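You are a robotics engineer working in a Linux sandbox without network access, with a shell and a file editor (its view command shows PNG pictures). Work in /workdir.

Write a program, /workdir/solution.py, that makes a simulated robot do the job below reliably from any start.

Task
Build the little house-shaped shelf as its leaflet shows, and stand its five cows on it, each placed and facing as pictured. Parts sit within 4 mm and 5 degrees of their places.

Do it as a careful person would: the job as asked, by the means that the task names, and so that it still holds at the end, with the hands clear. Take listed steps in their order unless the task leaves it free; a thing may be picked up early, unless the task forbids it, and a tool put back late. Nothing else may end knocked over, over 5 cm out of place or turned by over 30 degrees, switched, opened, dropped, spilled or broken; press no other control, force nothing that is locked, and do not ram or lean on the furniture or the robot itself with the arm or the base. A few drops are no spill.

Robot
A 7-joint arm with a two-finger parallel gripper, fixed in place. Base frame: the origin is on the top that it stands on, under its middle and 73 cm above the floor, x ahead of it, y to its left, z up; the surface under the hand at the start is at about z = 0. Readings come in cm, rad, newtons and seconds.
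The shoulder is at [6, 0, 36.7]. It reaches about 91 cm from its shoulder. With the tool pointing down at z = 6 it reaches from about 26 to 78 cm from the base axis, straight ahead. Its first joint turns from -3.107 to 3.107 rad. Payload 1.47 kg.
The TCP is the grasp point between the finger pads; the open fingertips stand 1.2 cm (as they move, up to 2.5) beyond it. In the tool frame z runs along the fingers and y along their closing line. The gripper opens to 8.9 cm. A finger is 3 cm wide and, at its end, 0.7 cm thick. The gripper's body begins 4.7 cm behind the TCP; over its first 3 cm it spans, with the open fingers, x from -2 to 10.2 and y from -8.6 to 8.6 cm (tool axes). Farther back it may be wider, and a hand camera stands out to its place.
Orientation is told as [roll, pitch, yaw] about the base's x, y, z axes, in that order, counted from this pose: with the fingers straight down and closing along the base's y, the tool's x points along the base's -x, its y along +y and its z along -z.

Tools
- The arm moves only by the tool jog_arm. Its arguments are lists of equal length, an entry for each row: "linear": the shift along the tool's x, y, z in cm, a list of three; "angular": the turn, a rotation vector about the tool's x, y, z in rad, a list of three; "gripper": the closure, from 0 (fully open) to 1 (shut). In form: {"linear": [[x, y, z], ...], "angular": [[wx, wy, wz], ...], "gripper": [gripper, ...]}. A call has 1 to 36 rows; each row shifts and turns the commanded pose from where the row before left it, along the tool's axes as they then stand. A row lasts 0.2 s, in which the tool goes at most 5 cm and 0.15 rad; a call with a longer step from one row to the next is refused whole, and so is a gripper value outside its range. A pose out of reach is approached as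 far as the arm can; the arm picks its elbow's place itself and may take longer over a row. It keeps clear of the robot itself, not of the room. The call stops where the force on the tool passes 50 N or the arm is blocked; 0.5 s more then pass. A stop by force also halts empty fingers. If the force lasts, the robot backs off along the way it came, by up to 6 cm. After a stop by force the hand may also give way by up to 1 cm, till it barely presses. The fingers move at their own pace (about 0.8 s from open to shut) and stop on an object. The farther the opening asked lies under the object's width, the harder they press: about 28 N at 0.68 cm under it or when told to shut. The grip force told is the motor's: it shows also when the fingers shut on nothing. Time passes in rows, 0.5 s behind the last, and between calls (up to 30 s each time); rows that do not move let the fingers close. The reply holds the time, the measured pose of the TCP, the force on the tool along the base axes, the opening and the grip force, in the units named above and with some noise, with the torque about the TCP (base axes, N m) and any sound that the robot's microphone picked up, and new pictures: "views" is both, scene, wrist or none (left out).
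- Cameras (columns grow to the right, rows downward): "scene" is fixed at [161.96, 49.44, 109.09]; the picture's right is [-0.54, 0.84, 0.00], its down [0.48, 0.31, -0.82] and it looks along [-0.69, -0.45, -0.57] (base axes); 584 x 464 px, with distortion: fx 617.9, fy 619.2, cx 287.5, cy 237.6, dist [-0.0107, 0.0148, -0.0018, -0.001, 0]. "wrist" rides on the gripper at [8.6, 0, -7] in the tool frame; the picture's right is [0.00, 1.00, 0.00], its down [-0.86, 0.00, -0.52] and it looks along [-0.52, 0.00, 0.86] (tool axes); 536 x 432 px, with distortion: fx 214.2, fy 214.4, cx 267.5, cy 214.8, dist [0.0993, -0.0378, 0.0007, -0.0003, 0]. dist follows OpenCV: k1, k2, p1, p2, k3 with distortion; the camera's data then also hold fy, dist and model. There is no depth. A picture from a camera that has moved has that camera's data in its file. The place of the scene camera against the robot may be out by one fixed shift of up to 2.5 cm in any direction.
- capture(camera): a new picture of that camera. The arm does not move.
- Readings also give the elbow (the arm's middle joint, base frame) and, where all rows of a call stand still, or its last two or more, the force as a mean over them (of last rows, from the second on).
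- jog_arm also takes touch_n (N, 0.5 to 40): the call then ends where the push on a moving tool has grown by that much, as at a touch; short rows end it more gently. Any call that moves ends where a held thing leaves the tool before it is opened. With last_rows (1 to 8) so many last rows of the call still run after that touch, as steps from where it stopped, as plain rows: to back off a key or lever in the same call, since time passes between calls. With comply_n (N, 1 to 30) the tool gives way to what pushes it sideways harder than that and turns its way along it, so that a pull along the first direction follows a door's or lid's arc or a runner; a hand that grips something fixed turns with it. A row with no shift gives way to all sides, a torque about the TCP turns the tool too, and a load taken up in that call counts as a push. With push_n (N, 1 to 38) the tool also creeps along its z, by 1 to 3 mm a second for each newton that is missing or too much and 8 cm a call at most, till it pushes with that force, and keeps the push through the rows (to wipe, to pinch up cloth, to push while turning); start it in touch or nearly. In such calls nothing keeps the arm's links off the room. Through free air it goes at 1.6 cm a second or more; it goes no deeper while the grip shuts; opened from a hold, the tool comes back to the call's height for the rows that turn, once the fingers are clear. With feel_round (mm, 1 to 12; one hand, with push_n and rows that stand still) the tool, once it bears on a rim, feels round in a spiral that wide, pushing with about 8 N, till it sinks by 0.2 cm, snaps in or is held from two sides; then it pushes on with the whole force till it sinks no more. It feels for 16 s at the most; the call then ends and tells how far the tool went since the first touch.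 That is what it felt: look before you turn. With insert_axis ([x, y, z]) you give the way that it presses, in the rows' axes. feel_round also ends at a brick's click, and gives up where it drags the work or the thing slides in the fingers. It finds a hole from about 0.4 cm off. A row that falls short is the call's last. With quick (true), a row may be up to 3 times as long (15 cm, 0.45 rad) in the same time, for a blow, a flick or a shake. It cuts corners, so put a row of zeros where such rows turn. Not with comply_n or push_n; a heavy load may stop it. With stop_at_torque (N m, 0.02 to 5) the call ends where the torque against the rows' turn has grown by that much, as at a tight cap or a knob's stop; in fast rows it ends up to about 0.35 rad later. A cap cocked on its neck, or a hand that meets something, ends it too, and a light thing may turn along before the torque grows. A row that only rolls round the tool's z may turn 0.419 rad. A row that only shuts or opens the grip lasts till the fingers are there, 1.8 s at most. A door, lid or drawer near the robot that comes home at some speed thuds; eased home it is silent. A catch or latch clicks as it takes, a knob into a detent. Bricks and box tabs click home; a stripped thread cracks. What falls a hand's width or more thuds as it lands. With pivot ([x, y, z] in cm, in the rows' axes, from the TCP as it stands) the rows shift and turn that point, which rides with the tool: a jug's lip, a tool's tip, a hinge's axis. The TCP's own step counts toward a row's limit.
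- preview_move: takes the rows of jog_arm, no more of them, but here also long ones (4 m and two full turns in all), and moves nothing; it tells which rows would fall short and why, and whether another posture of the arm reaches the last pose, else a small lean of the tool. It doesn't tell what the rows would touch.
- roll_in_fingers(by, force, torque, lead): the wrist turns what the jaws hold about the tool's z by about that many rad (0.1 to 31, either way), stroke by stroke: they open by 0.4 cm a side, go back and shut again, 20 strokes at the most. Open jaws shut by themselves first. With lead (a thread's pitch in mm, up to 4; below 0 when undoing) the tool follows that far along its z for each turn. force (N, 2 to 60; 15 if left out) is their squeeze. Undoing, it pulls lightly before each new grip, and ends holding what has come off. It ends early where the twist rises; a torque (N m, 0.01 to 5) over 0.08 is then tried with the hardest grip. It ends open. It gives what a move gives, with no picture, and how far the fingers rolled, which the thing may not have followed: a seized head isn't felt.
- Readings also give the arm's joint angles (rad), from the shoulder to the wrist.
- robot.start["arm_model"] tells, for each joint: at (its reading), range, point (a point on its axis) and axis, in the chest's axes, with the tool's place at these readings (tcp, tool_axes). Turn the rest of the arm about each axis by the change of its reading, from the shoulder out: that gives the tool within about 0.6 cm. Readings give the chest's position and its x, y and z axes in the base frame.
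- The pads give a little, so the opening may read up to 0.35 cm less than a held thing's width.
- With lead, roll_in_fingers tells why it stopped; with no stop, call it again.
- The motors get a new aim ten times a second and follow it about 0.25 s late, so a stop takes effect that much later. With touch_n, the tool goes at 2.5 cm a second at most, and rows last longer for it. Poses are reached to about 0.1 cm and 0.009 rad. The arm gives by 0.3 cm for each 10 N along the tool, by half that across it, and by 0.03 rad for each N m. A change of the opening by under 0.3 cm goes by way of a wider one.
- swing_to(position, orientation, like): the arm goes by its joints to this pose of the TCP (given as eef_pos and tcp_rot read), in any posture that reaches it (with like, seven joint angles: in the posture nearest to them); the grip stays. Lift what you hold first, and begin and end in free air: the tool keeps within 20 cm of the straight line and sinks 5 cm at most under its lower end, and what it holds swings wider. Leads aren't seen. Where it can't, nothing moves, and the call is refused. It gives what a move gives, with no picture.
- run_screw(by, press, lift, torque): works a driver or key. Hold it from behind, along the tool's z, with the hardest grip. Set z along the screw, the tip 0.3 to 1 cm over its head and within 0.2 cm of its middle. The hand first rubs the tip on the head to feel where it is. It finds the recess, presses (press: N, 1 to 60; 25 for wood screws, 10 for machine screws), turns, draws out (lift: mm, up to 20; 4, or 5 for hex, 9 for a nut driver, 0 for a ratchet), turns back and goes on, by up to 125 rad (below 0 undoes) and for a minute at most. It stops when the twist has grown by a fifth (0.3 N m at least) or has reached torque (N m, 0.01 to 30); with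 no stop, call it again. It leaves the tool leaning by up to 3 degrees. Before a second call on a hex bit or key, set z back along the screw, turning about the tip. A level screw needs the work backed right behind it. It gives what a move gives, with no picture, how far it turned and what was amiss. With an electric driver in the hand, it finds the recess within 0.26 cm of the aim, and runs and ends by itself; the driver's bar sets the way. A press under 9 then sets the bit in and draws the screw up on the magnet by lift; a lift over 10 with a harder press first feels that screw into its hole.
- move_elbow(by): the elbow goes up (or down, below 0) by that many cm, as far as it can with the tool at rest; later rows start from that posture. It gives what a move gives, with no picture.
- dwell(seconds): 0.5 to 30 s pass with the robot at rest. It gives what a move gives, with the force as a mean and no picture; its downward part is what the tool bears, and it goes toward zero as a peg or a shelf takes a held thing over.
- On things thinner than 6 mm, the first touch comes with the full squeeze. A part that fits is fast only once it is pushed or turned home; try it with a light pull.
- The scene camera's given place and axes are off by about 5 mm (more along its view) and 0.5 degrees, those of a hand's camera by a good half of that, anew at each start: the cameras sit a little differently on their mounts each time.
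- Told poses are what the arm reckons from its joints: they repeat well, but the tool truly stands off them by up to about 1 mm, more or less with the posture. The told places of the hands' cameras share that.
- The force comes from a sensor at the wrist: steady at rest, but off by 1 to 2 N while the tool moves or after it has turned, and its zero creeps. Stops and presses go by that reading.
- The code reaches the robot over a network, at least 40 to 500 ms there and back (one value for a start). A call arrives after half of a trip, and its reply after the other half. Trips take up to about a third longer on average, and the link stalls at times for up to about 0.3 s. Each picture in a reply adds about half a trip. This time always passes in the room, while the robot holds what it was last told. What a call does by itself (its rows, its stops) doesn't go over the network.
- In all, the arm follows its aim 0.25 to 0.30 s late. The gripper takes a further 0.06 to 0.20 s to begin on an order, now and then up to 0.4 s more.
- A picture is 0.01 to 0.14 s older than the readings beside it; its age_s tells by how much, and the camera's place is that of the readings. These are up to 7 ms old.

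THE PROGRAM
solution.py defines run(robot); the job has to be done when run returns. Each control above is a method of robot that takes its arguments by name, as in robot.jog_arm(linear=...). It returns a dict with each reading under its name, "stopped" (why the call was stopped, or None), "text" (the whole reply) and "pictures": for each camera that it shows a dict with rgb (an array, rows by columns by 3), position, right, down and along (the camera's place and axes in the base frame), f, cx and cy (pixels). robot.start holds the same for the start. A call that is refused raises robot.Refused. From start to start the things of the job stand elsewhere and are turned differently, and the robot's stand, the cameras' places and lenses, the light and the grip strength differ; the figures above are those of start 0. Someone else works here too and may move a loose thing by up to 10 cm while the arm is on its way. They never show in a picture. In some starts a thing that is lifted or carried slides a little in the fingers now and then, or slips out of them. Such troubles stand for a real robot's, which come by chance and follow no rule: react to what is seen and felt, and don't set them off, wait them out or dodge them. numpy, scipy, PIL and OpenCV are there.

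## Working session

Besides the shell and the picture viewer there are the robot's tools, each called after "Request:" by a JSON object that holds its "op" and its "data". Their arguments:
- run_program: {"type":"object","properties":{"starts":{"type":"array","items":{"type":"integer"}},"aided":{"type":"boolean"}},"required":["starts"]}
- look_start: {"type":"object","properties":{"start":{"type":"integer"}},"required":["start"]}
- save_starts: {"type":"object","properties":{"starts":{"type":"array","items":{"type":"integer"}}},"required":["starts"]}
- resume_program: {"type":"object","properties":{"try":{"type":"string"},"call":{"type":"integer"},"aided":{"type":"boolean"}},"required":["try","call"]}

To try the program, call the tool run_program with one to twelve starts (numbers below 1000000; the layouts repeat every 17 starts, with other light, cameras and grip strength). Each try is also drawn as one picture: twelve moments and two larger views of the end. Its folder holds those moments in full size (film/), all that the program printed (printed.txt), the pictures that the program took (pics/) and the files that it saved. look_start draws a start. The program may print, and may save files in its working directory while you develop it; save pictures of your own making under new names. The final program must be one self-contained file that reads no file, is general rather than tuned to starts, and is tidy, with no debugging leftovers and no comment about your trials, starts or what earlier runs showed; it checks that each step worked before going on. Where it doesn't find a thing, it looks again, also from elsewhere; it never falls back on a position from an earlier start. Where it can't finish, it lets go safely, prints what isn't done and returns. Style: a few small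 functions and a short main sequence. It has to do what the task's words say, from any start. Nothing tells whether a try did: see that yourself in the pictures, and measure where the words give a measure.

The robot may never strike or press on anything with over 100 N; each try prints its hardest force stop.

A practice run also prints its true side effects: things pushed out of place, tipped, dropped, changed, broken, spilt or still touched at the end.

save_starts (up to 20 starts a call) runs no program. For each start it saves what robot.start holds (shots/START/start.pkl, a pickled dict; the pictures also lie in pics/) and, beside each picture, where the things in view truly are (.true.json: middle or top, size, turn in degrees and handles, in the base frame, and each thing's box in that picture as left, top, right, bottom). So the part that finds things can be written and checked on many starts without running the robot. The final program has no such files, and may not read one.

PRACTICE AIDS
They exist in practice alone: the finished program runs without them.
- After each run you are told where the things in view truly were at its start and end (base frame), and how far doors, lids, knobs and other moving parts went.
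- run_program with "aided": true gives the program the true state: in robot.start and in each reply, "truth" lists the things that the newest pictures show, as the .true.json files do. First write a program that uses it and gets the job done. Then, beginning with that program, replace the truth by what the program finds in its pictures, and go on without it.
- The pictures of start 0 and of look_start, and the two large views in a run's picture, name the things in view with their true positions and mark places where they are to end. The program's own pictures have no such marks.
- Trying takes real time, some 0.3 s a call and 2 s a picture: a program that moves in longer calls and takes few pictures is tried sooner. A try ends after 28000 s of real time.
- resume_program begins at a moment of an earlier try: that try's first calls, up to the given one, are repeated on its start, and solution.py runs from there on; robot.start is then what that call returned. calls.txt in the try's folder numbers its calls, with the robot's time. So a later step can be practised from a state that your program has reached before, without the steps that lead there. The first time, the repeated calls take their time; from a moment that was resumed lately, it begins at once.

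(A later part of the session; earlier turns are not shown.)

```bash
cd /workdir && cat src/c_vis.py src/d_bench.py
```

```text
# ---------------------------------------------------------------- seeing

# Log red/green, log green/blue and log brightness, each less that of the table's wood.
PALETTE = [("wood", 0, 0, 0), ("wood", 0.06, 0.09, -0.6), ("green", -0.55, -0.07, -0.2), ("green", -0.42, -0.03, -1.2),
           ("slat", -0.29, -0.35, 0), ("slat", -0.26, -0.24, -0.55),
           ("roof", 0.65, -0.48, -1.2), ("black", -0.08, -0.15, -1), ("black", -0.15, -0.26, -0.7),
           ("white", -0.15, -0.23, 0.3), ("pink", 0.11, -0.23, 0), ("brown", 0.23, 0.03, -0.55),
           ("yellow", 0.06, 0.42, 0), ("blue", -0.45, -1, -1)]
COLOUR_SCALE = np.array([[8, 12, 0], [21, -14, 0], [0, 0, 2.5]])
FAR = 200


def sample(image, pixels):
    """The image's values at fractional pixels; 0 outside."""
    at = np.float32(pixels).reshape(-1, pixels.shape[-2], 2)
    return cv2.remap(image, at, None, cv2.INTER_LINEAR).reshape(pixels.shape[:-1] + image.shape[2:])


class View:
    """A picture whose pixels are labelled by colour. The array mount corrects the camera's told place."""

    def __init__(self, picture, mount):
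        self.picture, self.mount, self.told = picture, mount, np.eye(4)
        self.told[:3] = np.transpose([picture[key] for key in ("right", "down", "along", "position")])
        self.rgb = cv2.GaussianBlur(np.float32(picture["rgb"]), (0, 0), 0.7)
        tone = np.log(self.rgb + 4) @ np.float32([[1, 0, 0], [-1, 1, 1], [0, -1, 0]])
        woody = ((tone > (0.1, 0.15, 3.8)) & (tone < (0.55, 0.7, 6))).all(axis=2)
        wood = np.median(tone[woody], axis=0) if woody.any() else np.array([0.22, 0.3, 4.9])
        green = (abs(tone - wood - (-0.55, -0.07, -0.2)) < (0.15, 0.15, 0.5)).all(axis=2)
        if green.sum() > 500:
            wood[:2] = 0.4 * wood[:2] + 0.6 * (np.median(tone[green], axis=0)[:2] + (0.57, 0.07))
        self.label = cKDTree([COLOUR_SCALE @ entry[1:] for entry in PALETTE]).query((tone - wood) @ COLOUR_SCALE.T)[1]
        self.robot = np.zeros(self.label.shape, bool)

    def local(self, points):
        return apply(inv(self.told @ screw(self.mount)), points)

    def project(self, points):
        x, y, z = np.moveaxis(self.local(points), -1, 0)
        z = np.maximum(z, np.hypot(x, y) / 1.7)
        x, y, (k1, k2, p1, p2, _) = x / z, y / z, self.picture["dist"]
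        r = x * x + y * y
        gain = 1 + k1 * r + k2 * r * r + 2 * p1 * y + 2 * p2 * x
        return np.stack([(x * gain + p2 * r) * self.picture["f"] + self.picture["cx"],
                         (y * gain + p1 * r) * self.picture["fy"] + self.picture["cy"]], axis=-1)

    def coloured(self, colours):
        return np.float32([colours.get(entry[0], 0) for entry in PALETTE])[self.label]

    def silhouette(self, solids, place, rim=0):
        mask = np.zeros(self.label.shape, np.uint8)
        for solid in solids:
            corners = apply(place, solid)
            if len(corners) < 20:
                corners = np.linspace(corners[:, None], corners, 5).reshape(-1, 3)
            corners = corners[self.local(corners)[:, 2] > 0.5]
            if len(corners):
                cv2.fillConvexPoly(mask, cv2.convexHull(np.int32(self.project(corners) * 16)), 1, shift=4)
        return cv2.dilate(mask, None, iterations=rim) > 0

    @cached_property
    def rays(self):
        lens = np.array([[self.picture["f"], 0, self.picture["cx"]], [0, self.picture["fy"], self.picture["cy"]], [0, 0, 1]])
        pixels = np.float32(np.dstack(np.indices(self.label.shape)[::-1]))
        rays = cv2.undistortPoints(pixels.reshape(-1, 1, 2), lens, np.array(self.picture["dist"], float))
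        return np.dstack([rays.reshape(pixels.shape), np.ones(self.label.shape)])

    def depths(self, kind, place):
        """How far ahead a part is at each pixel."""
        depths = np.full(self.label.shape, FAR, np.float32)
        for solid, faces in zip(kind.solids, kind.faces):
            mask, faces = self.silhouette([solid], place, 1), faces @ inv(place) @ self.told @ screw(self.mount)
            depths[mask] = np.minimum(depths[mask], (faces[:, 3] / np.maximum(-self.rays[mask] @ faces[:, :3].T, 0.01)).max(axis=1))
        return depths

    def tally(self, kind, points, limit):
        """For each point: how much it shows of a part's colour, and whether it is in sight."""
        pixels = self.project(points)
        seen = sample(limit, pixels) > np.maximum(self.local(points)[..., 2] - 0.3, 1)
        return np.array([sample(self.coloured(kind.colours), pixels) * seen, seen])

    def outline(self, solids, place):
        """Points on the outline of some solids, in their frame, and the outward normals in the picture."""
        points, ahead = [], []
        for solid in solids:
            rays = self.local(apply(place, solid))
            ring = np.array(solid)[cv2.convexHull(np.float32(rays[:, :2] / np.maximum(rays[:, 2:], 0.1)), returnPoints=False)[:, 0]]
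            ring = np.vstack([ring, ring[:1]])
            way = np.r_[0, np.cumsum(norm(np.diff(ring, axis=0), axis=1))]
            for into, lead in ((points, 0), (ahead, 0.01)):
                into.extend(np.transpose([np.interp(np.arange(0.15, way[-1] - 0.02, 0.3) + lead, way, axis) for axis in ring.T]))
        pixels = self.project(apply(place, points))
        normals = (self.project(apply(place, ahead)) - pixels)[:, ::-1] * (1, -1)
        normals /= norm(normals, axis=1)[:, None] + 1e-9
        outer = sample(np.float32(self.silhouette(solids, place)), pixels + 2 * normals) < 0.3
        return np.array(points)[outer], normals[outer]

    def edges(self, kind, place, limit, span, close):
        """Points of a part's outline and cuts that are in plain view, with the edges found within span pixels of them."""
        rings = [self.outline(solids, place) for solids in [kind.solids] + [[cut] for cut in kind.cuts]
                 if solids is kind.solids or (inv(place) @ self.told)[2, 3] > 4]
        points, normals = map(np.vstack, zip(*rings))
        on_cut = np.arange(len(points)) >= len(rings[0][0])
        across = self.project(apply(place, points))[:, None] + np.arange(-span - 2, span + 2.1, 0.25)[:, None] * normals[:, None]
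        clear = sample(limit, across) > np.maximum(self.local(apply(place, points))[:, 2:] - 0.6, 1)
        seen = clear[:, 4 * span:-4 * span].all(axis=1)
        own, rgb = sample(np.float32(self.coloured(kind.colours) > 0), across) * clear, sample(self.rgb, across)
        rise, inner, outer = rgb[:, 4:] - rgb[:, :-4], own[:, :-16], own[:, 16:]
        slope = np.where(on_cut[:, None], rise[..., 1], norm(rise, axis=2))
        slope, crest = slope[:, 6:-6], (slope == maximum_filter1d(slope, 7))[:, 6:-6]
        appeal = slope * crest * np.where(on_cut[:, None], outer * close, np.maximum(inner - outer > 0.4, 0.4 * inner * close))
        peak = appeal.argmax(axis=1)[:, None]
        weight = np.maximum(slope - 0.7 * np.take_along_axis(slope, peak, 1), 1e-9) * (abs(np.arange(slope.shape[1]) - peak) < 5)
        found = (weight[..., None] * across[:, 8:-8]).sum(axis=1) / weight.sum(axis=1)[:, None]
        found[appeal.max(axis=1) < 2] = np.nan
        return Edges(points[seen], normals[seen], found[seen], on_cut[seen], seen.mean())


Edges = namedtuple("Edges", "points normals found on_cut in_view")
Match = namedtuple("Match", "place quality in_view cuts")
RESTING, SEATED, FREE = (3, 3, 0.03, 0.001, 0.001, 0.5), (0.3, 0.3, 0.1, 0.02, 0.02, 0.1), (1, 1, 1, 0.3, 0.3, 0.3)


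def refine(kind, guess, sights, play=RESTING, axes=None, spans=(6, 4, 2, 2), calibrate=False):
    """Fits a part's edges to some sights: pairs of a view and how far it sees at each pixel.

    play is how far the part may plausibly be off along and about the given axes.
    """
    axes, mount = pose(*guess[:3, 3]) if axes is None else axes, sights[0][0].mount
    scale = np.r_[play, [0.3] * 3, [0.01] * 3][:12 if calibrate else 6]
    state = np.r_[np.zeros(6), mount][:len(scale)] / scale

    def misses(state):
        if calibrate:
            mount[:] = (state * scale)[6:]
        place = axes @ screw(state * scale) @ inv(axes) @ guess
        return place, np.concatenate([((view.project(apply(place, some.points)) - some.found) * some.normals).sum(axis=1)
                                      for (view, _), some in zip(sights, edges)])

    def residuals(state):
        place, miss = misses(state)
        miss = np.nan_to_num(miss) / (0.25 * span)
        return np.r_[np.sign(miss) * np.sqrt(np.log1p(miss ** 2)) * 0.4, state]

    place, vague = guess, kind.is_cow and min(view.local([guess[:3, 3]])[0, 2] for view, _ in sights) < 25
    for span in spans:
        edges = [view.edges(kind, place, limit, span + vague, span < 4) for view, limit in sights]
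        state = least_squares(residuals, state, method="lm", xtol=1e-4, ftol=1e-4).x
        place, miss = misses(state)
    met, on_cut = abs(miss) < 1.3 + 0.8 * vague, np.concatenate([some.on_cut for some in edges])
    coloured, seen = sum(view.tally(kind, apply(place, kind.probes), limit).sum(axis=1) for view, limit in sights)
    quality = agreement(np.vstack([some.normals for some in edges])[~on_cut], met[~on_cut])
    return Match(place, quality * min(1, 2 * coloured / (seen + 1)), max(some.in_view for some in edges),
                 (met[on_cut] - 0.25).sum() / (on_cut.sum() + 5))


def agreement(normals, met):
    """The share of the outline that met an edge, with most weight on the direction in which it is least."""
    share, slack = met.sum() / (len(met) + 3), 6 * np.eye(2)
    return np.linalg.eigvals(inv(normals.T @ normals + slack) @ (normals[met].T @ normals[met] + share * slack)).real.min()


def colour_share(kind, points, sights):
    """For each point, the share of the sights in which it has the part's colour."""
    coloured, seen = sum(view.tally(kind, points, limit) for view, limit in sights)
    return (coloured + 0.06) / (seen + 0.3)


def resting_guesses(kind, rest, sights, middle, radius):
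    """The poses on the table around a point that best explain where the part's colour is in the pictures."""
    body = apply(rest, kind.skin)
    cell = max(0.5, abs(body).max() / 22)
    size = int(radius / cell) + 30
    ground = np.moveaxis(np.mgrid[-size:size, -size:size] * cell, 0, -1) + middle[:2]
    cells = np.array([np.dstack([ground, np.full(ground.shape[:2], z)]) for z in np.arange(0, body[:, 2].max() + cell, cell)])
    share = colour_share(kind, cells, sights)
    i, j = np.nonzero((share.max(axis=0) > 0.5) & (norm(ground - middle[:2], axis=2) < radius))
    probes = np.random.default_rng(0).uniform(-28, 28, (20000, 2))
    gap, nearest = cKDTree(body[:, :2] / cell).query(probes, distance_upper_bound=3)

    def mean_share(chosen, yaw):
        x, y, z = np.int32(np.round(apply(pose(yaw=yaw), np.c_[probes[chosen], body[nearest[chosen], 2] / cell][:100]))).T
        return share[z, i[:, None] + x, j[:, None] + y].mean(axis=1)

    yaws, spots = np.arange(0, 360, 5), ground[i, j]
    score = np.array([mean_share(gap < 0.3, yaw) * (1 - mean_share(abs(gap - 2) < 0.8, yaw)) ** 2 for yaw in yaws])
    for _ in range(6 if len(spots) else 0):
        turn, spot = np.unravel_index(score.argmax(), score.shape)
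        yield pose(*spots[spot], 0, yaws[turn]) @ rest
        score[np.ix_(np.cos(np.radians(yaws - yaws[turn])) > 0.6, norm(spots - spots[spot], axis=1) < 6 * cell)] = 0


def free_guesses(kind, sights, middle, radius):
    """Poses at any height and tilt in which the part fills the space that has its colour, found by random climbing."""
    random, cell, size = np.random.default_rng(0), 0.4, norm(kind.probes, axis=1).mean()
    corner, n = np.r_[middle[:2] - radius - 2 * size, -2 * cell], int((2 * radius + 4 * size) / cell)
    share = colour_share(kind, np.moveaxis(np.mgrid[:n, :n, :72], 0, -1) * cell + corner, sights) ** 3
    share[..., :2] = 0
    fields = [gaussian_filter(share, blur) - 0.7 * gaussian_filter(share, 6) for blur in (2, 0.7)]
    odds = np.maximum(fields[0], 1e-3).ravel() ** 3
    shifts = np.transpose(np.unravel_index(random.choice(odds.size, 400, p=odds / odds.sum()), share.shape)) * cell
    turns, body = Rotation.random(400, random).as_matrix(), kind.probes - kind.probes.mean(axis=0)
    for field, strides in zip(fields, (np.linspace(0.4 * size, 0.4, 50), np.linspace(0.5, 0.1, 70))):
        scores = np.full(400, -1.0)
        for stride in strides:
            new_shifts = shifts + random.normal(0, stride / 2, (400, 3))
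            new_turns = turns @ Rotation.from_rotvec(random.normal(0, stride / 2, (400, 3)) / (body.var(axis=0).sum() - body.var(axis=0)) ** 0.5).as_matrix()
            new_scores = map_coordinates(field, (new_turns @ body.T + new_shifts[..., None]).swapaxes(0, 1) / cell, order=1).mean(axis=1)
            better = new_scores > scores
            shifts[better], turns[better], scores[better] = new_shifts[better], new_turns[better], new_scores[better]
    for _ in range(10):
        i = scores.argmax()
        yield screw([*shifts[i] + corner, *Rotation.from_matrix(turns[i]).as_rotvec()]) @ pose(*-kind.probes.mean(axis=0))
        scores[(norm(shifts - shifts[i], axis=1) < 2) & (norm(turns - turns[i], axis=(1, 2)) < 0.8)] = -1


def merit(match):
    return match.quality * min(1, 1.5 * match.in_view) + 0.4 * match.cuts


def best(matches):
    return max(matches, default=Match(None, 0, 0, 0), key=merit)


def search(kind, sights, middle, radius, fallen=False):
    """Matches for a part that rests on the table within radius of a point."""
    return [refine(kind, guess, sights) for rest in kind.rests[:1 if kind.is_cow and not fallen else None]
            for guess in resting_guesses(kind, rest, sights, middle, radius)]


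# ---------------------------------------------------------------- the work table

CELL = 0.2
SURE = 0.45


class Part:
    """A thing on the table. Once it is mounted, home is its pose on the plinth."""

    def __init__(self, kind):
        self.kind, self.place, self.home, self.astray = kind, None, None, False

    @property
    def points(self):
        return apply(self.place, self.kind.skin)


def cells(points):
    return tuple(np.moveaxis(np.clip(np.int32(points[..., :2] / CELL + 600), 0, 1199), -1, 0))


def height_map(points, margin):
    """How high some points stand over each cell of the table, widened by the margin and raised by a bit less."""
    heights = np.zeros((1200, 1200), np.float32)
    np.maximum.at(heights, cells(points), np.float32(points[:, 2] + margin - 0.45))
    return cv2.dilate(heights, cv2.getStructuringElement(cv2.MORPH_ELLIPSE, (2 * round(margin / CELL) + 1,) * 2))


def above(heights, place, body):
    """Whether all points of a body at that place stay above the height map."""
    return all((points[:, 2] > heights[cells(points)]).all() for points in (apply(place, body[::stride]) for stride in (37, 1)))


def way_out(tool, height):
    """The shift that raises the tool by that height without moving it across its pads."""
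    way = (0, 0, 1) - tool[2, 1] * tool[:3, 1]
    return pose(*way * height / max(way[2], 0.3))


def outward(point):
    """The direction, in degrees, from the shoulder to a point."""
    return np.degrees(np.arctan2(point[1], point[0] - 6))


class Bench:
    """Keeps track of where the parts are, and moves the hand among them."""

    def __init__(self, robot):
        self.arm, self.mount = Arm(robot), np.zeros(6)
        self.parts = [Part(kind) for kind in (PLINTH, LEAFLET, ROOF, TOP, SHELF, SIDE, SIDE, SLAT, SLAT, SLAT,
                                              YELLOW, PINK, BROWN, WHITE, BLACK)]
        self.plinth, self.leaflet = self.parts[:2]
        self.fixtures, self.racks, self.bare = skin(ROBOT_STAND, 0.4), [], None
        self.held, self.grasp, self.in_hand, self.escape = None, None, None, pose()

    def others(self, *left_out):
        return [part for part in self.parts if part.place is not None and part not in (self.held, *left_out)]

    def house(self):
        return [part for part in self.parts if part.home is not None]

    def loose(self):
        return [part for part in self.others(self.plinth, self.leaflet) if part.home is None]

    def undone(self):
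        return [step for step in STEPS if not any(part.home is step.homes[0] for part in self.parts)]

    def move(self, part, place):
        """Notes a part's new place. Boards that look alike from both faces count as face up."""
        part.place = place @ OVER if part.kind in (SLAT, SHELF, TOP) and place[2, 2] < 0 else place
        for member in self.house() if part is self.plinth else ():
            member.place = place @ member.home

    def is_home(self, part, tolerance):
        """Counts the part as mounted if it is that close to where a step wants it."""
        for step in self.undone():
            homes = step.homes[:1] if part.kind.is_cow else step.homes
            if step.kind is part.kind and any(near(self.plinth.place @ home, part.place, tolerance, 14 * tolerance) for home in homes):
                part.place, part.home, part.astray = self.plinth.place @ homes[0], homes[0], False
        return part.home is not None

    def heights(self, margin, left_out=()):
        return height_map(np.vstack([self.fixtures] + [part.points for part in self.others(*left_out)]), margin)

    def can_reach(self, tools, openings, heights):
        """Which poses of the tool are clear of everything and in reach, also from a little above."""
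        tools, openings = np.array(tools), np.broadcast_to(openings, len(tools))
        good = np.array([tool[2, 2] < 0.2 and above(heights, tool, hand) and above(heights, way_out(tool, 4) @ tool, hand[::3])
                         for tool, hand in zip(tools, map(hand_skin, openings))], bool)
        if good.any():
            postures, reached = self.arm.solve(tools[good])
            clear = [above(heights, wrist, FOREARM) for wrist in self.arm.wrists(postures)]
            good[good] = reached & clear & self.arm.solve(up(4, tools[good]), postures)[1]
        return good

    def travel_over(self, goal, opening=None):
        """Goes up and across to above the goal, no higher than the things in between demand."""
        arm, heights, self.escape = self.arm, np.maximum(self.heights(2.2), 1.5), pose()
        body = np.vstack([hand_skin(arm.opening), hand_skin(opening or arm.opening)])[::3]
        if self.held:
            body = np.vstack([body, apply(self.in_hand, self.held.kind.skin[::5])])
        lifts = np.array([pose(z=z) for z in range(40)])
        rise, fall = arm.solve(lifts @ arm.aim, arm.joints)[0], arm.solve(lifts @ goal, arm.solve([goal])[0][0])[0]
        for level in range(0, 56, 2):
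            i, j = np.int32(np.clip([level - arm.aim[2, 3], level - goal[2, 3]], 0, 39))
            postures = np.linspace(rise[i], fall[j], 60)
            path = arm.forward(postures)[0]
            if all(above(heights, tool, body) and above(heights, wrist, FOREARM) for tool, wrist in zip(path, arm.wrists(postures))):
                arm.go(path[0] if i else arm.aim, 2.5)
                if opening:
                    arm.open(opening)
                return arm.swing(rise[i], fall[j])
        raise Setback("there is no free way for the hand")

    def travel(self, goal, opening=None):
        self.travel_over(goal, opening)
        self.arm.go(goal, 2.5)

    def view(self):
        arm = self.arm
        arm.rows([arm.aim], views="wrist")
        view = View(arm.reply["pictures"]["wrist"], self.mount)
        view.robot = view.silhouette(hand_solids(arm.opening)[:8], arm.tool, 4) | view.silhouette(ROBOT_STAND[:1], pose(), 2)
        view.robot[355:] = True
        return view

    def look_from(self, tools):
        """A picture from the first of these poses of the tool that the hand gets to."""
        for tool in compress(tools, self.can_reach(tools, self.arm.opening, self.heights(2.8))):
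            with suppress(Setback):
                self.travel(tool)
                return self.view()
        raise Setback("there is no place to look from")

    def look_at(self, point, distance, bearing, leans):
        """A picture of a point from about that far. The hand leans toward the bearing, and the camera is on its other side."""
        return self.look_from([pose(*point, bearing + turn, lean) @ pose(z=distance + back) @ DOWN
                               for back, turn, lean in product((0, 6, 14, 25), (0, 25, -25, 60, -60, 120, -120), leans)])

    def look_at_house(self, point, distance, *slants):
        """Pictures of a point in the house. A slant tells how far the hand is turned from the front, and how far it leans that way."""
        front = np.degrees(np.arctan2(*-self.plinth.place[1::-1, 1]))
        return [self.look_at(apply(self.plinth.place, [point])[0], distance, front + side, (lean, lean - 10, lean + 10)) for side, lean in slants]

    def overview(self, middle):
        """Pictures of the whole table around a point, from high above."""
        return [self.look_from([pose(6, yaw=outward(middle) + turn) @ pose(reach, 0, 41, 180, 26) @ DOWN for reach in (42, 36)])
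                for turn in (-50, -20, 10, 40)]

    def sights(self, views, *parts):
        """Pairs each view with how far it sees past the other parts. It sees nothing where they look alike."""
        result = []
        for view in views:
            limit = np.float32(~view.robot) * FAR
            for other in set(self.parts) - set(parts):
                if other.place is not None:
                    depths = view.depths(other.kind, self.arm.tool @ self.in_hand if other is self.held else other.place)
                    alike = other.kind.colours == parts[0].kind.colours or other.kind.is_cow and parts[0].kind.is_cow
                    limit = np.minimum(limit, depths * (depths == FAR) if alike else depths)
            result.append((view, limit))
        return result

    def quarry(self, part, views):
        """A part's shape and the sights to fit it to. The plinth and the green boards on it are seen as one."""
        frame = [member for member in self.house() if part is self.plinth and member.kind.colours == PLINTH.colours]
        solids = PLINTH.solids + [apply(member.home, solid) for member in frame for solid in member.kind.solids]
        kind = Kind("house", PLINTH.colours, solids, PLINTH.rests, cuts=PLINTH.cuts[min(len(frame), 2):]) if frame else part.kind
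        return kind, self.sights(views, part, *frame)

    def find(self, part, views, middle, radius, fallen=False):
        """Searches the views for a part, notes its place and tells whether it is there. A fallen part may lie on other things."""
        kind, sights = self.quarry(part, views)
        match, known = best(search(kind, sights, middle, radius, fallen)), [part.place] * (part.place is not None)
        if fallen:
            guesses = [*free_guesses(kind, sights, middle, radius), *known] + [match.place] * (match.place is not None)
            other = best(refine(kind, guess, sights, FREE) for guess in guesses)
            match = other if merit(other) > merit(match) + 0.08 else match
        found = match.quality > SURE
        if known and not fallen:
            unmoved = refine(kind, part.place, sights)
            if merit(unmoved) > min(merit(match) - 0.05, SURE if kind.is_cow else 0.7) or not found:
                match, found = unmoved, unmoved.quality > 0.6 * SURE
        if found and match.in_view > 0.3:
            self.move(part, match.place)
            return True
        return False

    def check(self, part, views):
        """Fits a part that should lie close to its noted place."""
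        return refine(part.kind, part.place, self.sights(views, part))

    def inspect(self, part, views):
        """Fits a part that should sit in the house. A slat may lean in its slot."""
        sights = self.sights(views, part)
        if part.kind is not SLAT:
            return refine(part.kind, part.place, sights, SEATED)
        foot = part.place @ pose(-8)
        return best(refine(SLAT, foot @ pose(pitch=lean) @ pose(8), sights, (0.2, 0.05, 0.02, 0.005, 0.05, 0.02), foot) for lean in (0, 2, -2))

    def follow_plinth(self, views):
        """The house slides easily, so each picture of it updates its place."""
        plinth, (kind, sights) = self.plinth, self.quarry(self.plinth, views)
        match = refine(kind, plinth.place, sights, (0.1, 0.1, 0.001, 0.001, 0.001, 0.01), spans=(4, 2, 2))
        if match.quality < 0.85 and match.in_view > 0.15:
            other = best(refine(kind, plinth.place @ pose(x, y), sights) for x, y in product((-0.7, 0, 0.7), (-0.7, 0, 0.7, 1.4)))
            match = other if other.quality > match.quality + 0.12 and other.in_view > 0.15 else match
        if match.quality > SURE:
            self.move(plinth, match.place)
        elif match.in_view > 0.15:
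            plinth.astray = True
            raise Mishap("the plinth is not where it was")

    def notice_changes(self, view):
        """Follows the loose parts near the hand that the view shows to have moved."""
        for part in self.loose():
            if near(part.place, self.arm.tool, 25, 181):
                match = self.check(part, [view])
                if match.quality < SURE / 2 and match.in_view > 0.5:
                    self.find(part, [view], part.place[:3, 3], 12)

    def seek(self, part, middle, views=()):
        """Looks for a part from three sides of a point, and moves on to what looks most like it till it is found."""
        tried, seen = [], []
        while middle is not None and len(tried) < 5:
            close = [self.look_at(middle, 16, outward(middle) + side, (-8, 5, 20, 35)) for side in (70, 180, -70)]
            if self.find(part, [*close, *views], middle, 10, part is not self.plinth):
                part.astray = False
                return
            tried.append(middle)
            seen += close + (self.overview(tried[0]) if len(tried) == 2 else [])
            hint = best(match for match in search(*self.quarry(part, seen), tried[0], 25 * min(len(tried), 3), True)
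                        if norm(match.place[:3, 3] - tried, axis=1).min() > 5 and norm(match.place[:3, 3]) < 95).place
            middle = None if hint is None else hint[:3, 3]
        raise Setback(f"the {part.kind.name} is nowhere to be seen")

    def take_stock(self):
        """Checks the house from the front, and finds the parts that have gone astray. Returns the slats that lean."""
        views, leaning = self.look_at_house((0, 0, 9), 18, (160, -35), (200, -25)), []
        if self.plinth.astray:
            self.seek(self.plinth, self.plinth.place[:3, 3], views)
        self.follow_plinth(views)
        for part in self.house():
            match = self.inspect(part, views)
            if match.in_view > 0.4 and not (match.quality > SURE / 2 and near(match.place, part.place, 0.6, 10)):
                part.home, part.astray = None, True
            elif part.kind is SLAT and not near(match.place @ pose(8), part.place @ pose(8), 0.35, 5):
                leaning.append(part)
        for part in self.loose():
            if part.astray:
                self.seek(part, part.place[:3, 3], views)
                self.is_home(part, 0.4)
        return leaning


def kit_middle(robot):
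    """Where the fixed camera shows the green parts."""
    scene = View(robot.start["pictures"]["scene"], np.zeros(6))
    ground = np.array(box(range(-85, 86), range(-85, 86), [1]))
    green = ground[(sample(scene.coloured(PLINTH.colours), scene.project(ground)) > 0.9) & (norm(ground, axis=1) < 85)]
    return np.median(green, axis=0) if len(green) > 50 else np.array(robot.start["eef_pos"])


def bare_table(bench, views):
    """Points of the table, between the robot and the kit's outermost parts, where no foreign thing lies."""
    frame = bench.leaflet.place
    kit = apply(inv(frame), np.vstack([part.points for part in bench.loose()]))
    front = min(kit[:, 0].min(), inv(frame)[0, 3])
    points = apply(frame, box(np.arange(front, kit[:, 0].max()), np.arange(kit[:, 1].min(), kit[:, 1].max()), [0]))
    foreign = Kind("foreign thing", {"roof": 1, "blue": 1, "black": 1, "green": 1}, [], [])
    return points[colour_share(foreign, points, bench.sights(views, Part(foreign))) < 0.5, :2]


def survey(bench):
    """Finds the plinth, calibrates the hand camera on it, and finds everything else."""
    arm, plinth, leaflet, middle = bench.arm, bench.plinth, bench.leaflet, kit_middle(bench.arm.robot)
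    arm.go(up(41 - arm.aim[2, 3], arm.aim), 3)
    views = bench.overview(middle)
    leaflet.place = best(search(*bench.quarry(leaflet, views), middle, 50)).place
    if leaflet.place is None:
        raise Setback("the leaflet is nowhere to be seen")
    bench.fixtures = np.vstack([bench.fixtures, apply(leaflet.place, skin(WALL, 0.5))])
    if not bench.find(plinth, views, middle, 50):
        bench.seek(plinth, middle)
    for side, distance, lean in ((80, 18, 35), (160, 14, 0), (230, 14, 30), (310, 18, 5)):
        views.append(bench.look_at(plinth.place[:3, 3], distance, outward(middle) + side, (lean, 15)))
    sights = bench.sights(views, plinth)
    plinth.place = refine(PLINTH, plinth.place, sights, calibrate=True).place
    plinth.place = best(refine(PLINTH, plinth.place @ pose(yaw=yaw), sights) for yaw in (0, 180)).place
    for part in [part for part in bench.parts[2:] if not bench.find(part, views, plinth.place[:3, 3], 60)]:
        bench.seek(part, plinth.place[:3, 3])
    bench.racks = [(part.kind, part.place) for part in bench.parts if part.kind in (SIDE, SLAT)]
    bench.bare = cKDTree(bare_table(bench, views[:4]))
```

```bash
cd /workdir && cat src/d_plan.py
```

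```text
# ---------------------------------------------------------------- planning

PLAY_AT_PICKING, PLAY_AT_RELEASE = 1.2, 0.5
ROOMY, TIGHT = 1.2, 0.4

Approach = namedtuple("Approach", "grasp risk blockers")
Move = namedtuple("Move", "part grasp home parking")


def gap(some, others):
    """How far apart two sets of points are, seen from above."""
    return cKDTree(some[::5, :2]).query(others[::5, :2], distance_upper_bound=5)[0].min()


def room_in_house(bench, tool, width):
    """How far the opened hand, at this pose in the plinth's frame, stays from what is built so far."""
    house = np.vstack([PLINTH.skin] + [apply(member.home, member.kind.skin) for member in bench.house()])
    return room(tool, width + PLAY_AT_RELEASE, house)


def ways_to_mount(bench, step):
    """For each grasp with which the hand fits into the house as it now stands, the home to take the part to."""
    ways = [(grasp, home) for grasp, home in product(step.kind.firm, step.homes)
            if room_in_house(bench, home @ grasp.tool, grasp.width) > step.fit.room]
    heights = bench.heights(1, [bench.plinth, *bench.house()])
    for shift in (pose(), pose(*step.fit.lead_in)):
        tools = [bench.plinth.place @ shift @ home @ grasp.tool for grasp, home in ways]
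        ways = list(compress(ways, bench.can_reach(tools, 6, heights)))
    return dict(reversed(ways))


def takes(bench, options, places, heights, play=PLAY_AT_PICKING):
    """For each of these grasps and each place of a part, whether the hand gets there with its camera high enough to see."""
    tools = np.reshape([place @ grasp.tool for grasp, place in product(options, places)], (-1, 4, 4))
    good = bench.can_reach(tools, np.repeat([grasp.width + play for grasp in options], len(places)), heights) & (tools[:, 2, 0] > -0.45)
    return good.reshape(len(options), len(places))


def parking_places(bench, part, rests=None):
    """Free places on the battens and on the table where a part can be put down, the best first."""
    places = [place @ pose(yaw=yaw) for (kind, place), yaw in product(bench.racks, (0, 180))
              if kind is part.kind and all(gap(apply(place, kind.skin), other.points) > 0.8 for other in bench.others(part))]
    taken = [other.points for other in bench.others(part)] + [apply(place, kind.skin) for kind, place in bench.racks]
    taken = cKDTree(np.vstack([bench.fixtures, *taken])[::3, :2])
    spots = np.array([spot for spot in bench.bare.data[::7] if 26 < norm(spot) < 74])
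    spots = spots[np.argsort(0.05 * norm(spots - part.place[:2, 3], axis=1) - np.minimum(taken.query(spots)[0], 12))]
    spots = np.delete(spots, cKDTree(spots).query_pairs(2, output_type="ndarray")[:, 1], axis=0)

    def is_free(place):
        points = apply(place, part.kind.skin[::20])[:, :2]
        return bench.bare.query(points)[0].max() < 1.5 and taken.query(points, distance_upper_bound=3)[0].min() > 2.2

    for rest in rests or part.kind.rests:
        if apply(rest, part.kind.skin)[:, 2].min() < 0.5:
            places += islice(filter(is_free, (pose(*spot, 0, yaw) @ rest for spot, yaw in product(spots[:60], range(0, 360, 30)))), 200)
    return places


def parking_move(bench, part, options, places):
    """A move that takes the part, with one of the grasps, to the first of the places that the hand gets to; or None."""
    for margin in (ROOMY, TIGHT):
        heights = bench.heights(margin, [part])
        for grasp in options:
            for place in compress(places, takes(bench, [grasp], places, heights, PLAY_AT_RELEASE)[0]):
                return Move(part, grasp, None, place)
    return None


def tipping_move(bench, part, options):
    """A move that sets the part on open table, as near to lying as one of the grasps allows; or None."""
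    for share in (0.2, 0.4, 0.6, 1):
        turns = [Rotation.align_vectors([rest[2, :3]], [part.place[2, :3]])[0].as_rotvec() for rest in part.kind.rests]
        tipped = [rest @ screw([0, 0, 0, *share * turn]) for rest, turn in zip(part.kind.rests, turns)]
        rests = [up(-apply(rest, part.kind.skin)[:, 2].min(), rest) for rest in tipped]
        if move := parking_move(bench, part, options, parking_places(bench, part, rests)):
            return move
    return None


def approaches(bench, part):
    """For each grasp that only loose parts could hinder: the grasp, its risk, and the parts in its way."""
    loose = [other for other in bench.loose() if other is not part and near(part.place, other.place, 35, 181)]
    maps = {other: height_map(other.points, TIGHT) for other in loose}
    on_top = [other for other in loose if other.place[2, 3] > part.place[2, 3] and gap(part.points, other.points) < 0.05]
    roomy = bench.heights(ROOMY, [part])
    for grasp in compress(part.kind.grasps, takes(bench, part.kind.grasps, [part.place], bench.heights(TIGHT, bench.loose()))):
        tool, hand = part.place @ grasp.tool, hand_skin(grasp.width + PLAY_AT_PICKING)
        blockers = [other for other in loose if other in on_top or not above(maps[other], tool, hand)]
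        yield Approach(grasp, grasp.doubt + 0.4 * (not above(roomy, tool, hand)) + len(blockers), blockers)


def clear_away(bench, part, hand, failed, depth=2):
    """A move that helps to get a part out of the way of the hand, given as points; or None."""
    hand = hand[hand[:, 2] < part.points[:, 2].max() + 2]
    places = [place for place in parking_places(bench, part) if gap(hand, apply(place, part.kind.probes)) > 4]
    for grasp, _, blockers in sorted(approaches(bench, part), key=lambda way: way.risk + 0.5 * failed.count(way.grasp))[:12]:
        move = parking_move(bench, part, [grasp], places)
        if move and blockers:
            move = depth and clear_away(bench, blockers[0], np.vstack([hand, hand_at(part, grasp)]), failed, depth - 1)
        if move:
            return move
    return None


def dragging_move(bench, part):
    """A move that draws a lying part, under the shut fingertips, toward open table and into easy reach; or None."""
    heights, tops = bench.heights(TIGHT, [part]), height_map(part.points, 0.45)
    others = np.vstack([bench.fixtures] + [other.points for other in bench.others(part)])
    others = cKDTree(others[::3, :2])

    def trouble(shift):
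        points = apply(shift @ part.place, part.kind.probes)[:, :2]
        return (np.maximum(0, 3 - others.query(points)[0]) ** 2 + 0.2 * np.maximum(0, abs(norm(points, axis=1) - 50) - 15)).mean()

    shifts = sorted((pose(*apply(pose(yaw=yaw), [(length, 0, 0)])[0]) for yaw, length in product(range(0, 360, 20), (4, 8))), key=trouble)
    spots = [(*spot[:2], tops[cells(spot)]) for spot in apply(part.place, box((0, 3, -3, 6, -6), (0, 1.5, -1.5), [0]))]
    for shift, spot in product(shifts[:6], [spot for spot in spots if 0 < spot[2] < 6]):
        tools = [pose(*spot, outward(spot) + 180 + side) @ grasp.tool
                 for lean, side in product((0, 30, 50), (0, 45, -45, 90, -90)) for grasp in grasps(0, [(0, 0.1)], [lean])]
        for tool in compress(tools, bench.can_reach(tools, 0, heights) & bench.can_reach(shift @ tools, 0, heights)):
            return Move(part, Grasp(inv(part.place) @ tool, 0, 0), None, shift @ part.place)
    return None


def hand_at(part, grasp):
    return apply(part.place @ grasp.tool, hand_skin(grasp.width))


def plan(bench, step, failed):
    """The next move toward a step: the part goes home, or to where it is easier to take, or one in its way is put aside."""
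    ways = ways_to_mount(bench, step)

    @cache
    def handy_places(part, stops):
        """Where to put the part down, so that it gets home with so many stops on the way."""
        places, heights, onward = parking_places(bench, part), bench.heights(ROOMY, [part]), list(ways)
        if stops > 1:
            onward = takes(bench, part.kind.grasps, handy_places(part, 1)[:30], heights, PLAY_AT_RELEASE).any(axis=1)
            onward = list(compress(part.kind.grasps, onward))
        return list(compress(places, takes(bench, [grasp for grasp in onward if failed.count(grasp) < 2], places, heights).any(axis=0)))

    options = [(risk + 0.9 * stops + 0.5 * failed.count(grasp) + 1e-4 * step.kind.grasps.index(grasp), part, grasp, blockers, stops)
               for part in bench.loose() if part.kind is step.kind
               for grasp, risk, blockers in approaches(bench, part) for stops in ((0,) if grasp in ways else (1, 2))]
    for _, part, grasp, blockers, stops in sorted(options, key=lambda option: option[0]):
        move = parking_move(bench, part, [grasp], handy_places(part, stops)) if stops else Move(part, grasp, ways[grasp], None)
        if move and blockers:
            move = clear_away(bench, blockers[0], hand_at(part, grasp), failed)
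        if move:
            return move
    for part in bench.loose():
        if part.kind is step.kind and ways:
            free = [way.grasp for way in sorted(approaches(bench, part), key=lambda way: way.risk + 0.5 * failed.count(way.grasp)) if not way.blockers]
            if move := tipping_move(bench, part, free[:10]) or dragging_move(bench, part):
                return move
    raise Setback(f"the hand cannot get at the {step.kind.name}")
```

```bash
cd /workdir && cat src/e_skill.py; cat dev/hook.py; cat mk.sh
```

```text
# ---------------------------------------------------------------- handling

SLIPS = [pose(x, 0, z, pitch=pitch) for x, z in ((0, 0), (0.6, 0.6), (-0.6, 0.6)) for pitch in range(-20, 21, 5)]


def approach(bench, part, grasp, opening):
    """Goes to just over the part and makes sure that it is still there. Returns the shift from the grasp up to there."""
    planned, tool = part.place, part.place @ grasp.tool
    under = part.points[norm(part.points[:, :2] - tool[:2, 3], axis=1) < 6]
    hover = way_out(tool, under[:, 2].max() + 1.5 - hand_at(part, grasp)[:, 2].min())
    bench.travel(hover @ tool, opening)
    view = bench.view()
    bench.notice_changes(view)
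    part.astray = not bench.find(part, [view], planned[:3, 3], 12) or not near(planned, part.place, 1, 10)
    if part.astray:
        raise Mishap(f"the {part.kind.name} is not where it was")
    return hover


def grip(bench, part, grasp, hover):
    """Comes in from the side of the shift hover and shuts the fingers on the part."""
    arm, tool = bench.arm, part.place @ grasp.tool
    arm.go(hover @ tool)
    part.astray, bench.escape = True, hover
    if arm.line(tool, 0.4, touch_n=6) and not near(arm.tool, tool, 0.3, 2):
        raise Setback(f"the fingers met something beside the {part.kind.name}")
    arm.open(0)
    if abs(arm.opening - grasp.width) > 0.5 + grasp.doubt:
        raise Setback(f"the {part.kind.name} is not properly between the fingers")
    if not part.kind.is_cow:
        part.place = bench.check(part, [bench.view()]).place
    bench.held, bench.grasp, bench.in_hand, arm.held_width = part, grasp, inv(arm.tool) @ part.place, arm.opening


def pick(bench, part, grasp):
    grip(bench, part, grasp, approach(bench, part, grasp, grasp.width + PLAY_AT_PICKING))
    bench.arm.go(up(3, bench.arm.aim), 0.6)


def drag(bench, part, grasp, place):
    """Presses the shut fingertips lightly on a part and draws it along the table."""
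    arm, hover = bench.arm, approach(bench, part, grasp, 6)
    arm.open(0)
    part.astray, bench.escape = True, hover
    if not arm.line(up(-1, part.place @ grasp.tool), 0.08, touch_n=4):
        raise Setback(f"the fingers missed the {part.kind.name}")
    arm.line(pose(*(place - part.place)[:2, 3]) @ arm.aim, 0.4, touch_n=15)
    arm.go(hover @ arm.aim, 0.5)


def refit_hold(bench, view, pivot):
    """Two fits of the held part: as it last sat, give or take a pivot about the pads, and as it may have slid between them."""
    kind, place, pads = bench.held.kind, bench.arm.tool @ bench.in_hand, bench.arm.tool @ pose(z=1.4)
    sights = bench.sights([view], bench.held)
    still = refine(kind, place, sights, (0.01, 0.01, 0.01, 0.001, pivot, 0.001), pads, (2, 2))
    return still, best(refine(kind, pads @ slip @ inv(pads) @ place, sights, (0.3, 0.02, 0.3, 0.004, 0.1, 0.004), pads)
                       for slip in (SLIPS if still.quality < 0.85 else [pose()]))


def straighten(bench, slat):
    """Nearly shuts the fingers around the tip of a leaning slat, so that it stands up again."""
    for tool in (bench.plinth.place @ pose(*slat.home[:2, 3], 17.3 + fingertip(1), turn) @ DOWN for turn in (0, 180)):
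        if bench.can_reach([tool], 3.2, bench.heights(1, bench.house()))[0] and all(
                room(tool, 3.2, member.points) > 0.2 for member in bench.house()):
            bench.travel(up(2, tool), 3.2)
            bench.arm.line(tool, 0.3, touch_n=5)
            for width in (2.4, 1.6, 0.9, 1.6, 3.2):
                bench.arm.open(width)
            return bench.arm.go(up(3, tool))


def let_go(bench, away):
    """Opens the fingers a little and takes them off the part by the given shift."""
    arm, part = bench.arm, bench.held
    part.place, bench.held = arm.tool @ bench.in_hand, None
    arm.open(max(bench.grasp.width, arm.held_width or 0) + PLAY_AT_RELEASE)
    arm.go(away @ arm.aim, 0.5)


def park(bench, place):
    """Puts the held part down."""
    arm, part, tool = bench.arm, bench.held, place @ bench.grasp.tool
    bench.travel(up(4, tool))
    arm.line(tool, 0.25, touch_n=5)
    let_go(bench, way_out(tool, 5))
    part.place = place
    part.astray = not bench.find(part, [bench.view()], place[:3, 3], 8) or not near(place, part.place, 1.5, 20)


class Fitting:
    """Takes the held part to its home on the plinth."""

    def __init__(self, bench, step, home):
        self.bench, self.arm, self.part, self.grasp = bench, bench.arm, bench.held, bench.grasp
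        self.fit, self.upright, self.home = step.fit, step.homes[0], home
        lead = apply(inv(self.fit.axes) @ home, self.part.kind.skin)[:, 2]
        self.tip = np.r_[self.part.kind.skin[lead < lead.min() + 0.05].mean(axis=0), 1]

    @property
    def axes(self):
        """The fit's axes, at the place where the part's tip is to end."""
        return self.bench.plinth.place @ pose(*(self.home @ self.tip)[:3]) @ self.fit.axes

    @property
    def position(self):
        """Where the part's tip is in those axes."""
        return (inv(self.axes) @ self.arm.tool @ self.bench.in_hand @ self.tip)[:3]

    def shift(self, way):
        return pose(*self.axes[:3, :3] @ way)

    def tool_for(self, position):
        return self.shift(position) @ self.bench.plinth.place @ self.home @ inv(self.bench.in_hand)

    def look(self):
        """Follows the house, and tells whether the part still sits in the fingers as it did."""
        bench, view = self.bench, self.bench.view()
        if not self.part.kind.is_cow:
            still, slid = refit_hold(bench, view, 0.03 if self.part.kind in (SIDE, SLAT) else 0.0005)
            if slid.quality > still.quality + 0.15:
                return False
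            bench.in_hand = inv(self.arm.tool) @ still.place
        bench.follow_plinth([view])
        return True

    def measure(self):
        """Measures how a board sits in the fingers. This is done in front of the house, where it stands out from the table."""
        bench = self.bench
        stations = [pose(*bench.plinth.place[:3, :3] @ (x, y, 0)) @ self.tool_for((0, 0, self.fit.depth + 2))
                    for y, x in product((-10, -6, 0), (0, 5, -5))]
        bench.travel_over(stations[self.arm.solve(stations)[1].argmax()])
        view = bench.view()
        match = refit_hold(bench, view, 0.0005)[1]
        if match.quality < SURE / 2:
            raise Setback(f"the {self.part.kind.name} has shifted too far in the fingers")
        bench.in_hand = inv(self.arm.tool) @ match.place
        bench.follow_plinth([view])
        if room_in_house(bench, self.home @ inv(bench.in_hand), self.grasp.width) < self.fit.room - 0.25:
            raise Mishap(f"as the {self.part.kind.name} now sits in the fingers, the hand does not fit into the house")

    def carry(self):
        """Takes the part to just before its opening."""
        for _ in range(2):
            if not self.part.kind.is_cow:
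                self.measure()
            self.bench.travel_over(self.tool_for(self.fit.lead_in))
            self.look()
            goal = self.tool_for(self.fit.lead_in)
            self.arm.go(up(max(0, self.arm.aim[2, 3] - goal[2, 3]), goal))
            self.arm.go(goal)
            self.bench.escape = self.shift((0, 0, self.fit.depth + 1))
            self.arm.go(self.tool_for((0, 0, self.fit.depth + 1)), touch_n=10)
            if self.look():
                return

    def steer(self, position):
        """Brings the tip to a position, making up for what the arm falls short."""
        self.arm.go(self.tool_for(position), 0.3)
        for _ in range(3):
            if norm((position - self.position)[:2]) > 0.025:
                self.arm.go(self.shift(0.6 * (position - self.position)) @ self.arm.aim)

    def push(self, height, pace):
        """Goes straight in, down to that height or a touch."""
        self.arm.line(self.shift((0, 0, height - self.position[2])) @ self.arm.aim, pace, touch_n=4)

    def enter(self):
        """Pushes the part some way in. Tells whether it went without meeting a rim, turning or taking the house along."""
        for height in self.fit.stages:
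            house = self.bench.plinth.place
            self.push(height, 0.06)
            if self.position[2] > height + 0.35:
                return False
            if self.part.kind not in (SIDE, SLAT) and not (self.look() and near(house, self.bench.plinth.place, 0.28, 1.5)):
                return False
        return True

    def withdraw(self):
        """Draws the part clear of the house, and tells whether it still sits in the fingers as it did."""
        for _ in range(3):
            self.arm.go(self.shift((0, 0, self.fit.depth + 0.8 - self.position[2])) @ self.arm.aim, 0.3)
            steady = self.look()
            if self.position[2] > self.fit.depth + 0.4:
                return steady
        raise Setback(f"the {self.part.kind.name} is stuck")

    def engage(self):
        """Tries spot after spot till the part goes in. Dragging it over the rim would take the plinth along."""
        for n in range(self.fit.tries):
            spot = pose(yaw=137.5 * n)[:2, 0] * self.fit.stride * max(0, n - 1) ** 0.5
            self.steer(np.r_[spot, self.fit.depth + 0.25])
            if self.enter():
                return
            if not self.withdraw():
                self.carry()
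        raise Setback(f"the {self.part.kind.name} does not go in")

    def seat(self):
        """Takes the part the rest of the way and lets go. The shelf is pushed with a loose grip so that it cannot bind."""
        if self.fit is GROOVES:
            self.arm.open(self.grasp.width + PLAY_AT_RELEASE)
            self.bench.in_hand = inv(self.arm.tool) @ self.shift((0, 0, PLAY_AT_RELEASE / 2)) @ self.arm.tool @ self.bench.in_hand
            self.bench.follow_plinth([self.bench.view()])
        self.push(0 if self.fit is GROOVES else -0.1, 0.1)
        self.left = self.position[2]
        self.bench.escape = self.shift(SLOT.lead_in) if self.fit is SLOT else pose(z=4)
        let_go(self.bench, self.bench.escape)

    def sits(self, tolerance):
        """Measures where the part has come to rest."""
        bench, part = self.bench, self.part
        views = bench.look_at_house(self.home[:3, 3], 14, (0, 0), (0, -25)) if part.kind.is_cow else [bench.view()]
        bench.follow_plinth(views)
        part.place = bench.plinth.place @ self.upright if part.kind.is_cow else self.shift((0, 0, self.left)) @ bench.plinth.place @ self.home
        match = bench.check(part, views, SEATED)
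        if match.quality < SURE:
            raise Setback(f"the {part.kind.name} did not stay where it was put")
        part.place = match.place
        return bench.is_home(part, tolerance)

    def run(self):
        """Fits the part, looks at how it sits, and takes a board again to set it right if need be."""
        self.carry()
        if self.fit.depth:
            self.engage()
        for tolerance in (0.3, 0.35, 0.4):
            self.seat()
            if self.sits(tolerance) or self.part.kind.is_cow:
                return
            grip(self.bench, self.part, self.grasp, self.bench.escape)
            self.bench.escape = self.shift((0, 0, self.fit.depth + 1))
            self.steer((0, 0, max(0.3, self.position[2])))
        raise Setback(f"the {self.part.kind.name} does not sit right")


# ---------------------------------------------------------------- the job

def free_hand(bench):
    """After a setback: puts down what the fingers still hold, or else opens them, and backs off."""
    arm, part = bench.arm, bench.held
    holding = part is not None and arm.opening > 0.3
    arm.open(0 if holding else arm.opening + PLAY_AT_RELEASE * (arm.closure == 1))
    arm.line(bench.escape @ arm.aim, 0.4)
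    bench.escape = pose()
    if holding and arm.opening > 0.3:
        arm.held_width = arm.opening
        move = parking_move(bench, part, [bench.grasp], parking_places(bench, part)) or tipping_move(bench, part, [bench.grasp])
        park(bench, move.parking if move else part.place)
    elif part:
        part.place, bench.held = pose(*(arm.tool @ bench.in_hand)[:2, 3]) @ part.kind.rests[0], None


def perform(bench, step, move):
    if not move.grasp.width:
        return drag(bench, move.part, move.grasp, move.parking)
    pick(bench, move.part, move.grasp)
    if move.home is None:
        return park(bench, move.parking)
    Fitting(bench, step, move.home).run()


def build(bench):
    """Works on the first step that is not done, till a last look finds them all done or one of them resists."""
    failed, shaken, attempts = [], False, []
    while attempts.count(len(bench.undone())) < 12:
        move = None
        attempts.append(len(bench.undone()))
        try:
            if shaken:
                free_hand(bench)
            if shaken or len(bench.undone()) < 4 or any(part.astray for part in bench.parts):
                for slat in bench.take_stock():
                    straighten(bench, slat)
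            if not bench.undone():
                return
            shaken, move = False, plan(bench, bench.undone()[0], failed)
            perform(bench, bench.undone()[0], move)
        except (Setback, bench.arm.robot.Refused) as trouble:
            print("Setback:", trouble)
            failed += [move.grasp] if move and not isinstance(trouble, Mishap) else []
            shaken = True
    free_hand(bench)


def run(robot):
    bench = Bench(robot)
    try:
        survey(bench)
        build(bench)
    except (Setback, robot.Refused) as trouble:
        print("Setback:", trouble)
    for step in bench.undone():
        print(f"Not done: the {step.kind.name} is not in its place.")


# ================= dev hook
import builtins, pickle, traceback, time
LOG=open('log.txt','w'); np.set_printoptions(suppress=True,linewidth=200)
def print(*a): builtins.print(*a,file=LOG,flush=True)
def fm(v,n=2): return '('+' '.join('%.*f'%(n,x) for x in v)+')'
def show(A,B): return fm((A-B)[:3,3])+fm(np.degrees(Rotation.from_matrix((A@inv(B))[:3,:3]).as_rotvec()),1)
class Spy:
    def __init__(s,r): s.r=r; s.start=r.start; s.Refused=r.Refused; s.n=0; s.b=None; s.said={}
    def __getattr__(s,name):
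        def f(**k):
            r=getattr(s.r,name)(**k); s.n+=1; b=s.b
            if 'eef_pos' in r:
                F=np.array(r['wrist_force'])@(b.plinth.place[:3,:3] if b.plinth.place is not None else np.eye(3))
                print('    #%d'%s.n,name[:3],len(k.get('linear',())),' '.join(f'{a[:5]}={v}' for a,v in k.items() if a not in('linear','angular','gripper','position','orientation','like','insert_axis')),'t%.0f'%r['clock'],fm(r['eef_pos']),'F'+fm(F,1),'w',r['width'],r['grasp_force'],'q'+fm(r['joint angles'],1),(r['stopped'] or '').split(': the force on the tool changed')[0],[l for l in r['text'].split('\n') if l[:5] not in('clock','eef_p','tcp_r','wrist','mean ','momen','width','grasp','joint','elbow','chest','stopp','')] or '')
            if r.get('pictures'):
                pickle.dump((r,[(p.place,p.home) for p in b.parts],b.mount,b.parts.index(b.held) if b.held else None,b.in_hand,[(p.kind.name) for p in b.parts]),open('r%03d.pkl'%s.n,'wb'))
                tr=r.get('truth') or []; P=[t for t in tr if t['name']=='green plinth']
                for t in tr if P and b.plinth.place is not None else []:
                    c=(np.array(t['centre'])-P[0]['centre'])@b.plinth.place[:3,:3]+(0,0,1.1)
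                    if abs(c[0])<11 and abs(c[1])<5:
                        m=(fm(c,1) if t is not P[0] else fm(t['centre'],1),(t['yaw']-P[0]['yaw']+45)%90-45,t['tilt']); key=(t['name'],round(c[0]/4))
                        if s.said.get(key)!=m: print('      TRUE',t['name'],*m); s.said[key]=m
            return r
        return f
def wrap(o,name,after):
    f=o[name] if isinstance(o,dict) else getattr(o,name)
    def g(*a,**k):
        r=f(*a,**k); after(r,*a,**k); return r
    o.__setitem__(name,g) if isinstance(o,dict) else setattr(o,name,g)
wrap(Bench,'__init__',lambda r,b,robot:setattr(robot,'b',b))
wrap(globals(),'survey',lambda r,b:print('SURVEY',b.mount.round(4),[(p.kind.name[:5],fm(p.place[:3,3],1)) for p in b.parts]))
wrap(Bench,'check',lambda m,b,p,v,*a,**k:(m.quality<.45<m.in_view or p is b.cur or (a and not near(m.place,p.place,.2,3))) and print('  check#%d'%b.arm.robot.n,p.kind.name[:6],'q%.2f v%.2f c%.2f'%m[1:],show(inv(b.plinth.place)@m.place,inv(b.plinth.place)@p.place)))
_find=Bench.find
def find_(b,p,v,mid,r,fallen=False):
    old=p.place; ok=_find(b,p,v,mid,r,fallen)
    if b.bare is None and ok: return ok
    m=p.place is not None and refine(b.quarry(p,v)[0],p.place,b.quarry(p,v)[1],SEATED,spans=(2,))
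    print('  find#%d'%b.arm.robot.n,p.kind.name[:6],ok,'FALLEN'*fallen,m and 'q%.2f v%.2f'%m[1:3],m and (show(p.place,old) if old is not None and not fallen else fm(p.place[:3,3],1)+fm(Rotation.from_matrix(p.place[:3,:3]).as_euler('ZYX',degrees=True),0)),[(t['centre'],t['yaw'],t['tilt']) for t in b.arm.reply.get('truth',[]) if p.kind.name in t['name'] and (fallen or not ok)] or '')
    return ok
Bench.find=find_
_fp=Bench.follow_plinth
def fp_(b,views):
    old=b.plinth.place
    try: _fp(b,views)
    finally:
        k,S=b.quarry(b.plinth,views); m=refine(k,b.plinth.place,S,[.001]*6,spans=(2,))
        if m.quality<.6 or not near(b.plinth.place,old,.12,.6): print('  house#%d'%b.arm.robot.n,'q%.2f v%.2f'%m[1:3],show(inv(old)@b.plinth.place,pose()))
Bench.follow_plinth=fp_
wrap(globals(),'refit_hold',lambda r,b,v,p:(r[0].quality<.8 or not near(r[0].place,r[1].place,.15,1)) and print('  hold#%d'%b.arm.robot.n,'q%.2f/%.2f v%.2f'%(r[0].quality,*r[1][1:3]),show(inv(b.plinth.place)@r[1].place,inv(b.plinth.place)@b.arm.tool@b.in_hand)))
wrap(globals(),'straighten',lambda r,b,s:print('PLAN#%d straighten'%b.arm.robot.n))
wrap(globals(),'plan',lambda m,b,s,f:(setattr(b,'cur',m.part),print('PLAN#%d'%b.arm.robot.n,s.kind.name,':',b.parts.index(m.part),'g%d'%m.part.kind.grasps.index(m.grasp) if m.grasp.width else 'DRAG','home' if m.parking is None else 'park'+fm(m.parking[:3,3],0))))
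wrap(Fitting,'push',lambda r,f,h,pace:print('  push#%d to %.2f at'%(f.arm.robot.n,h),fm(f.position,3),'TOUCH'*bool(f.arm.reply['stopped'])))
Bench.cur=None; SPY=[]
_run=run
def run(robot):
    SPY[:]=[Spy(robot)]
    try: _run(SPY[0])
    except Exception: print(traceback.format_exc()); builtins.print(traceback.format_exc()[-300:])
cd /workdir; cat src/*.py dev/hook.py "$@" > solution.py; python -c "import ast;ast.parse(open('solution.py').read())"
```

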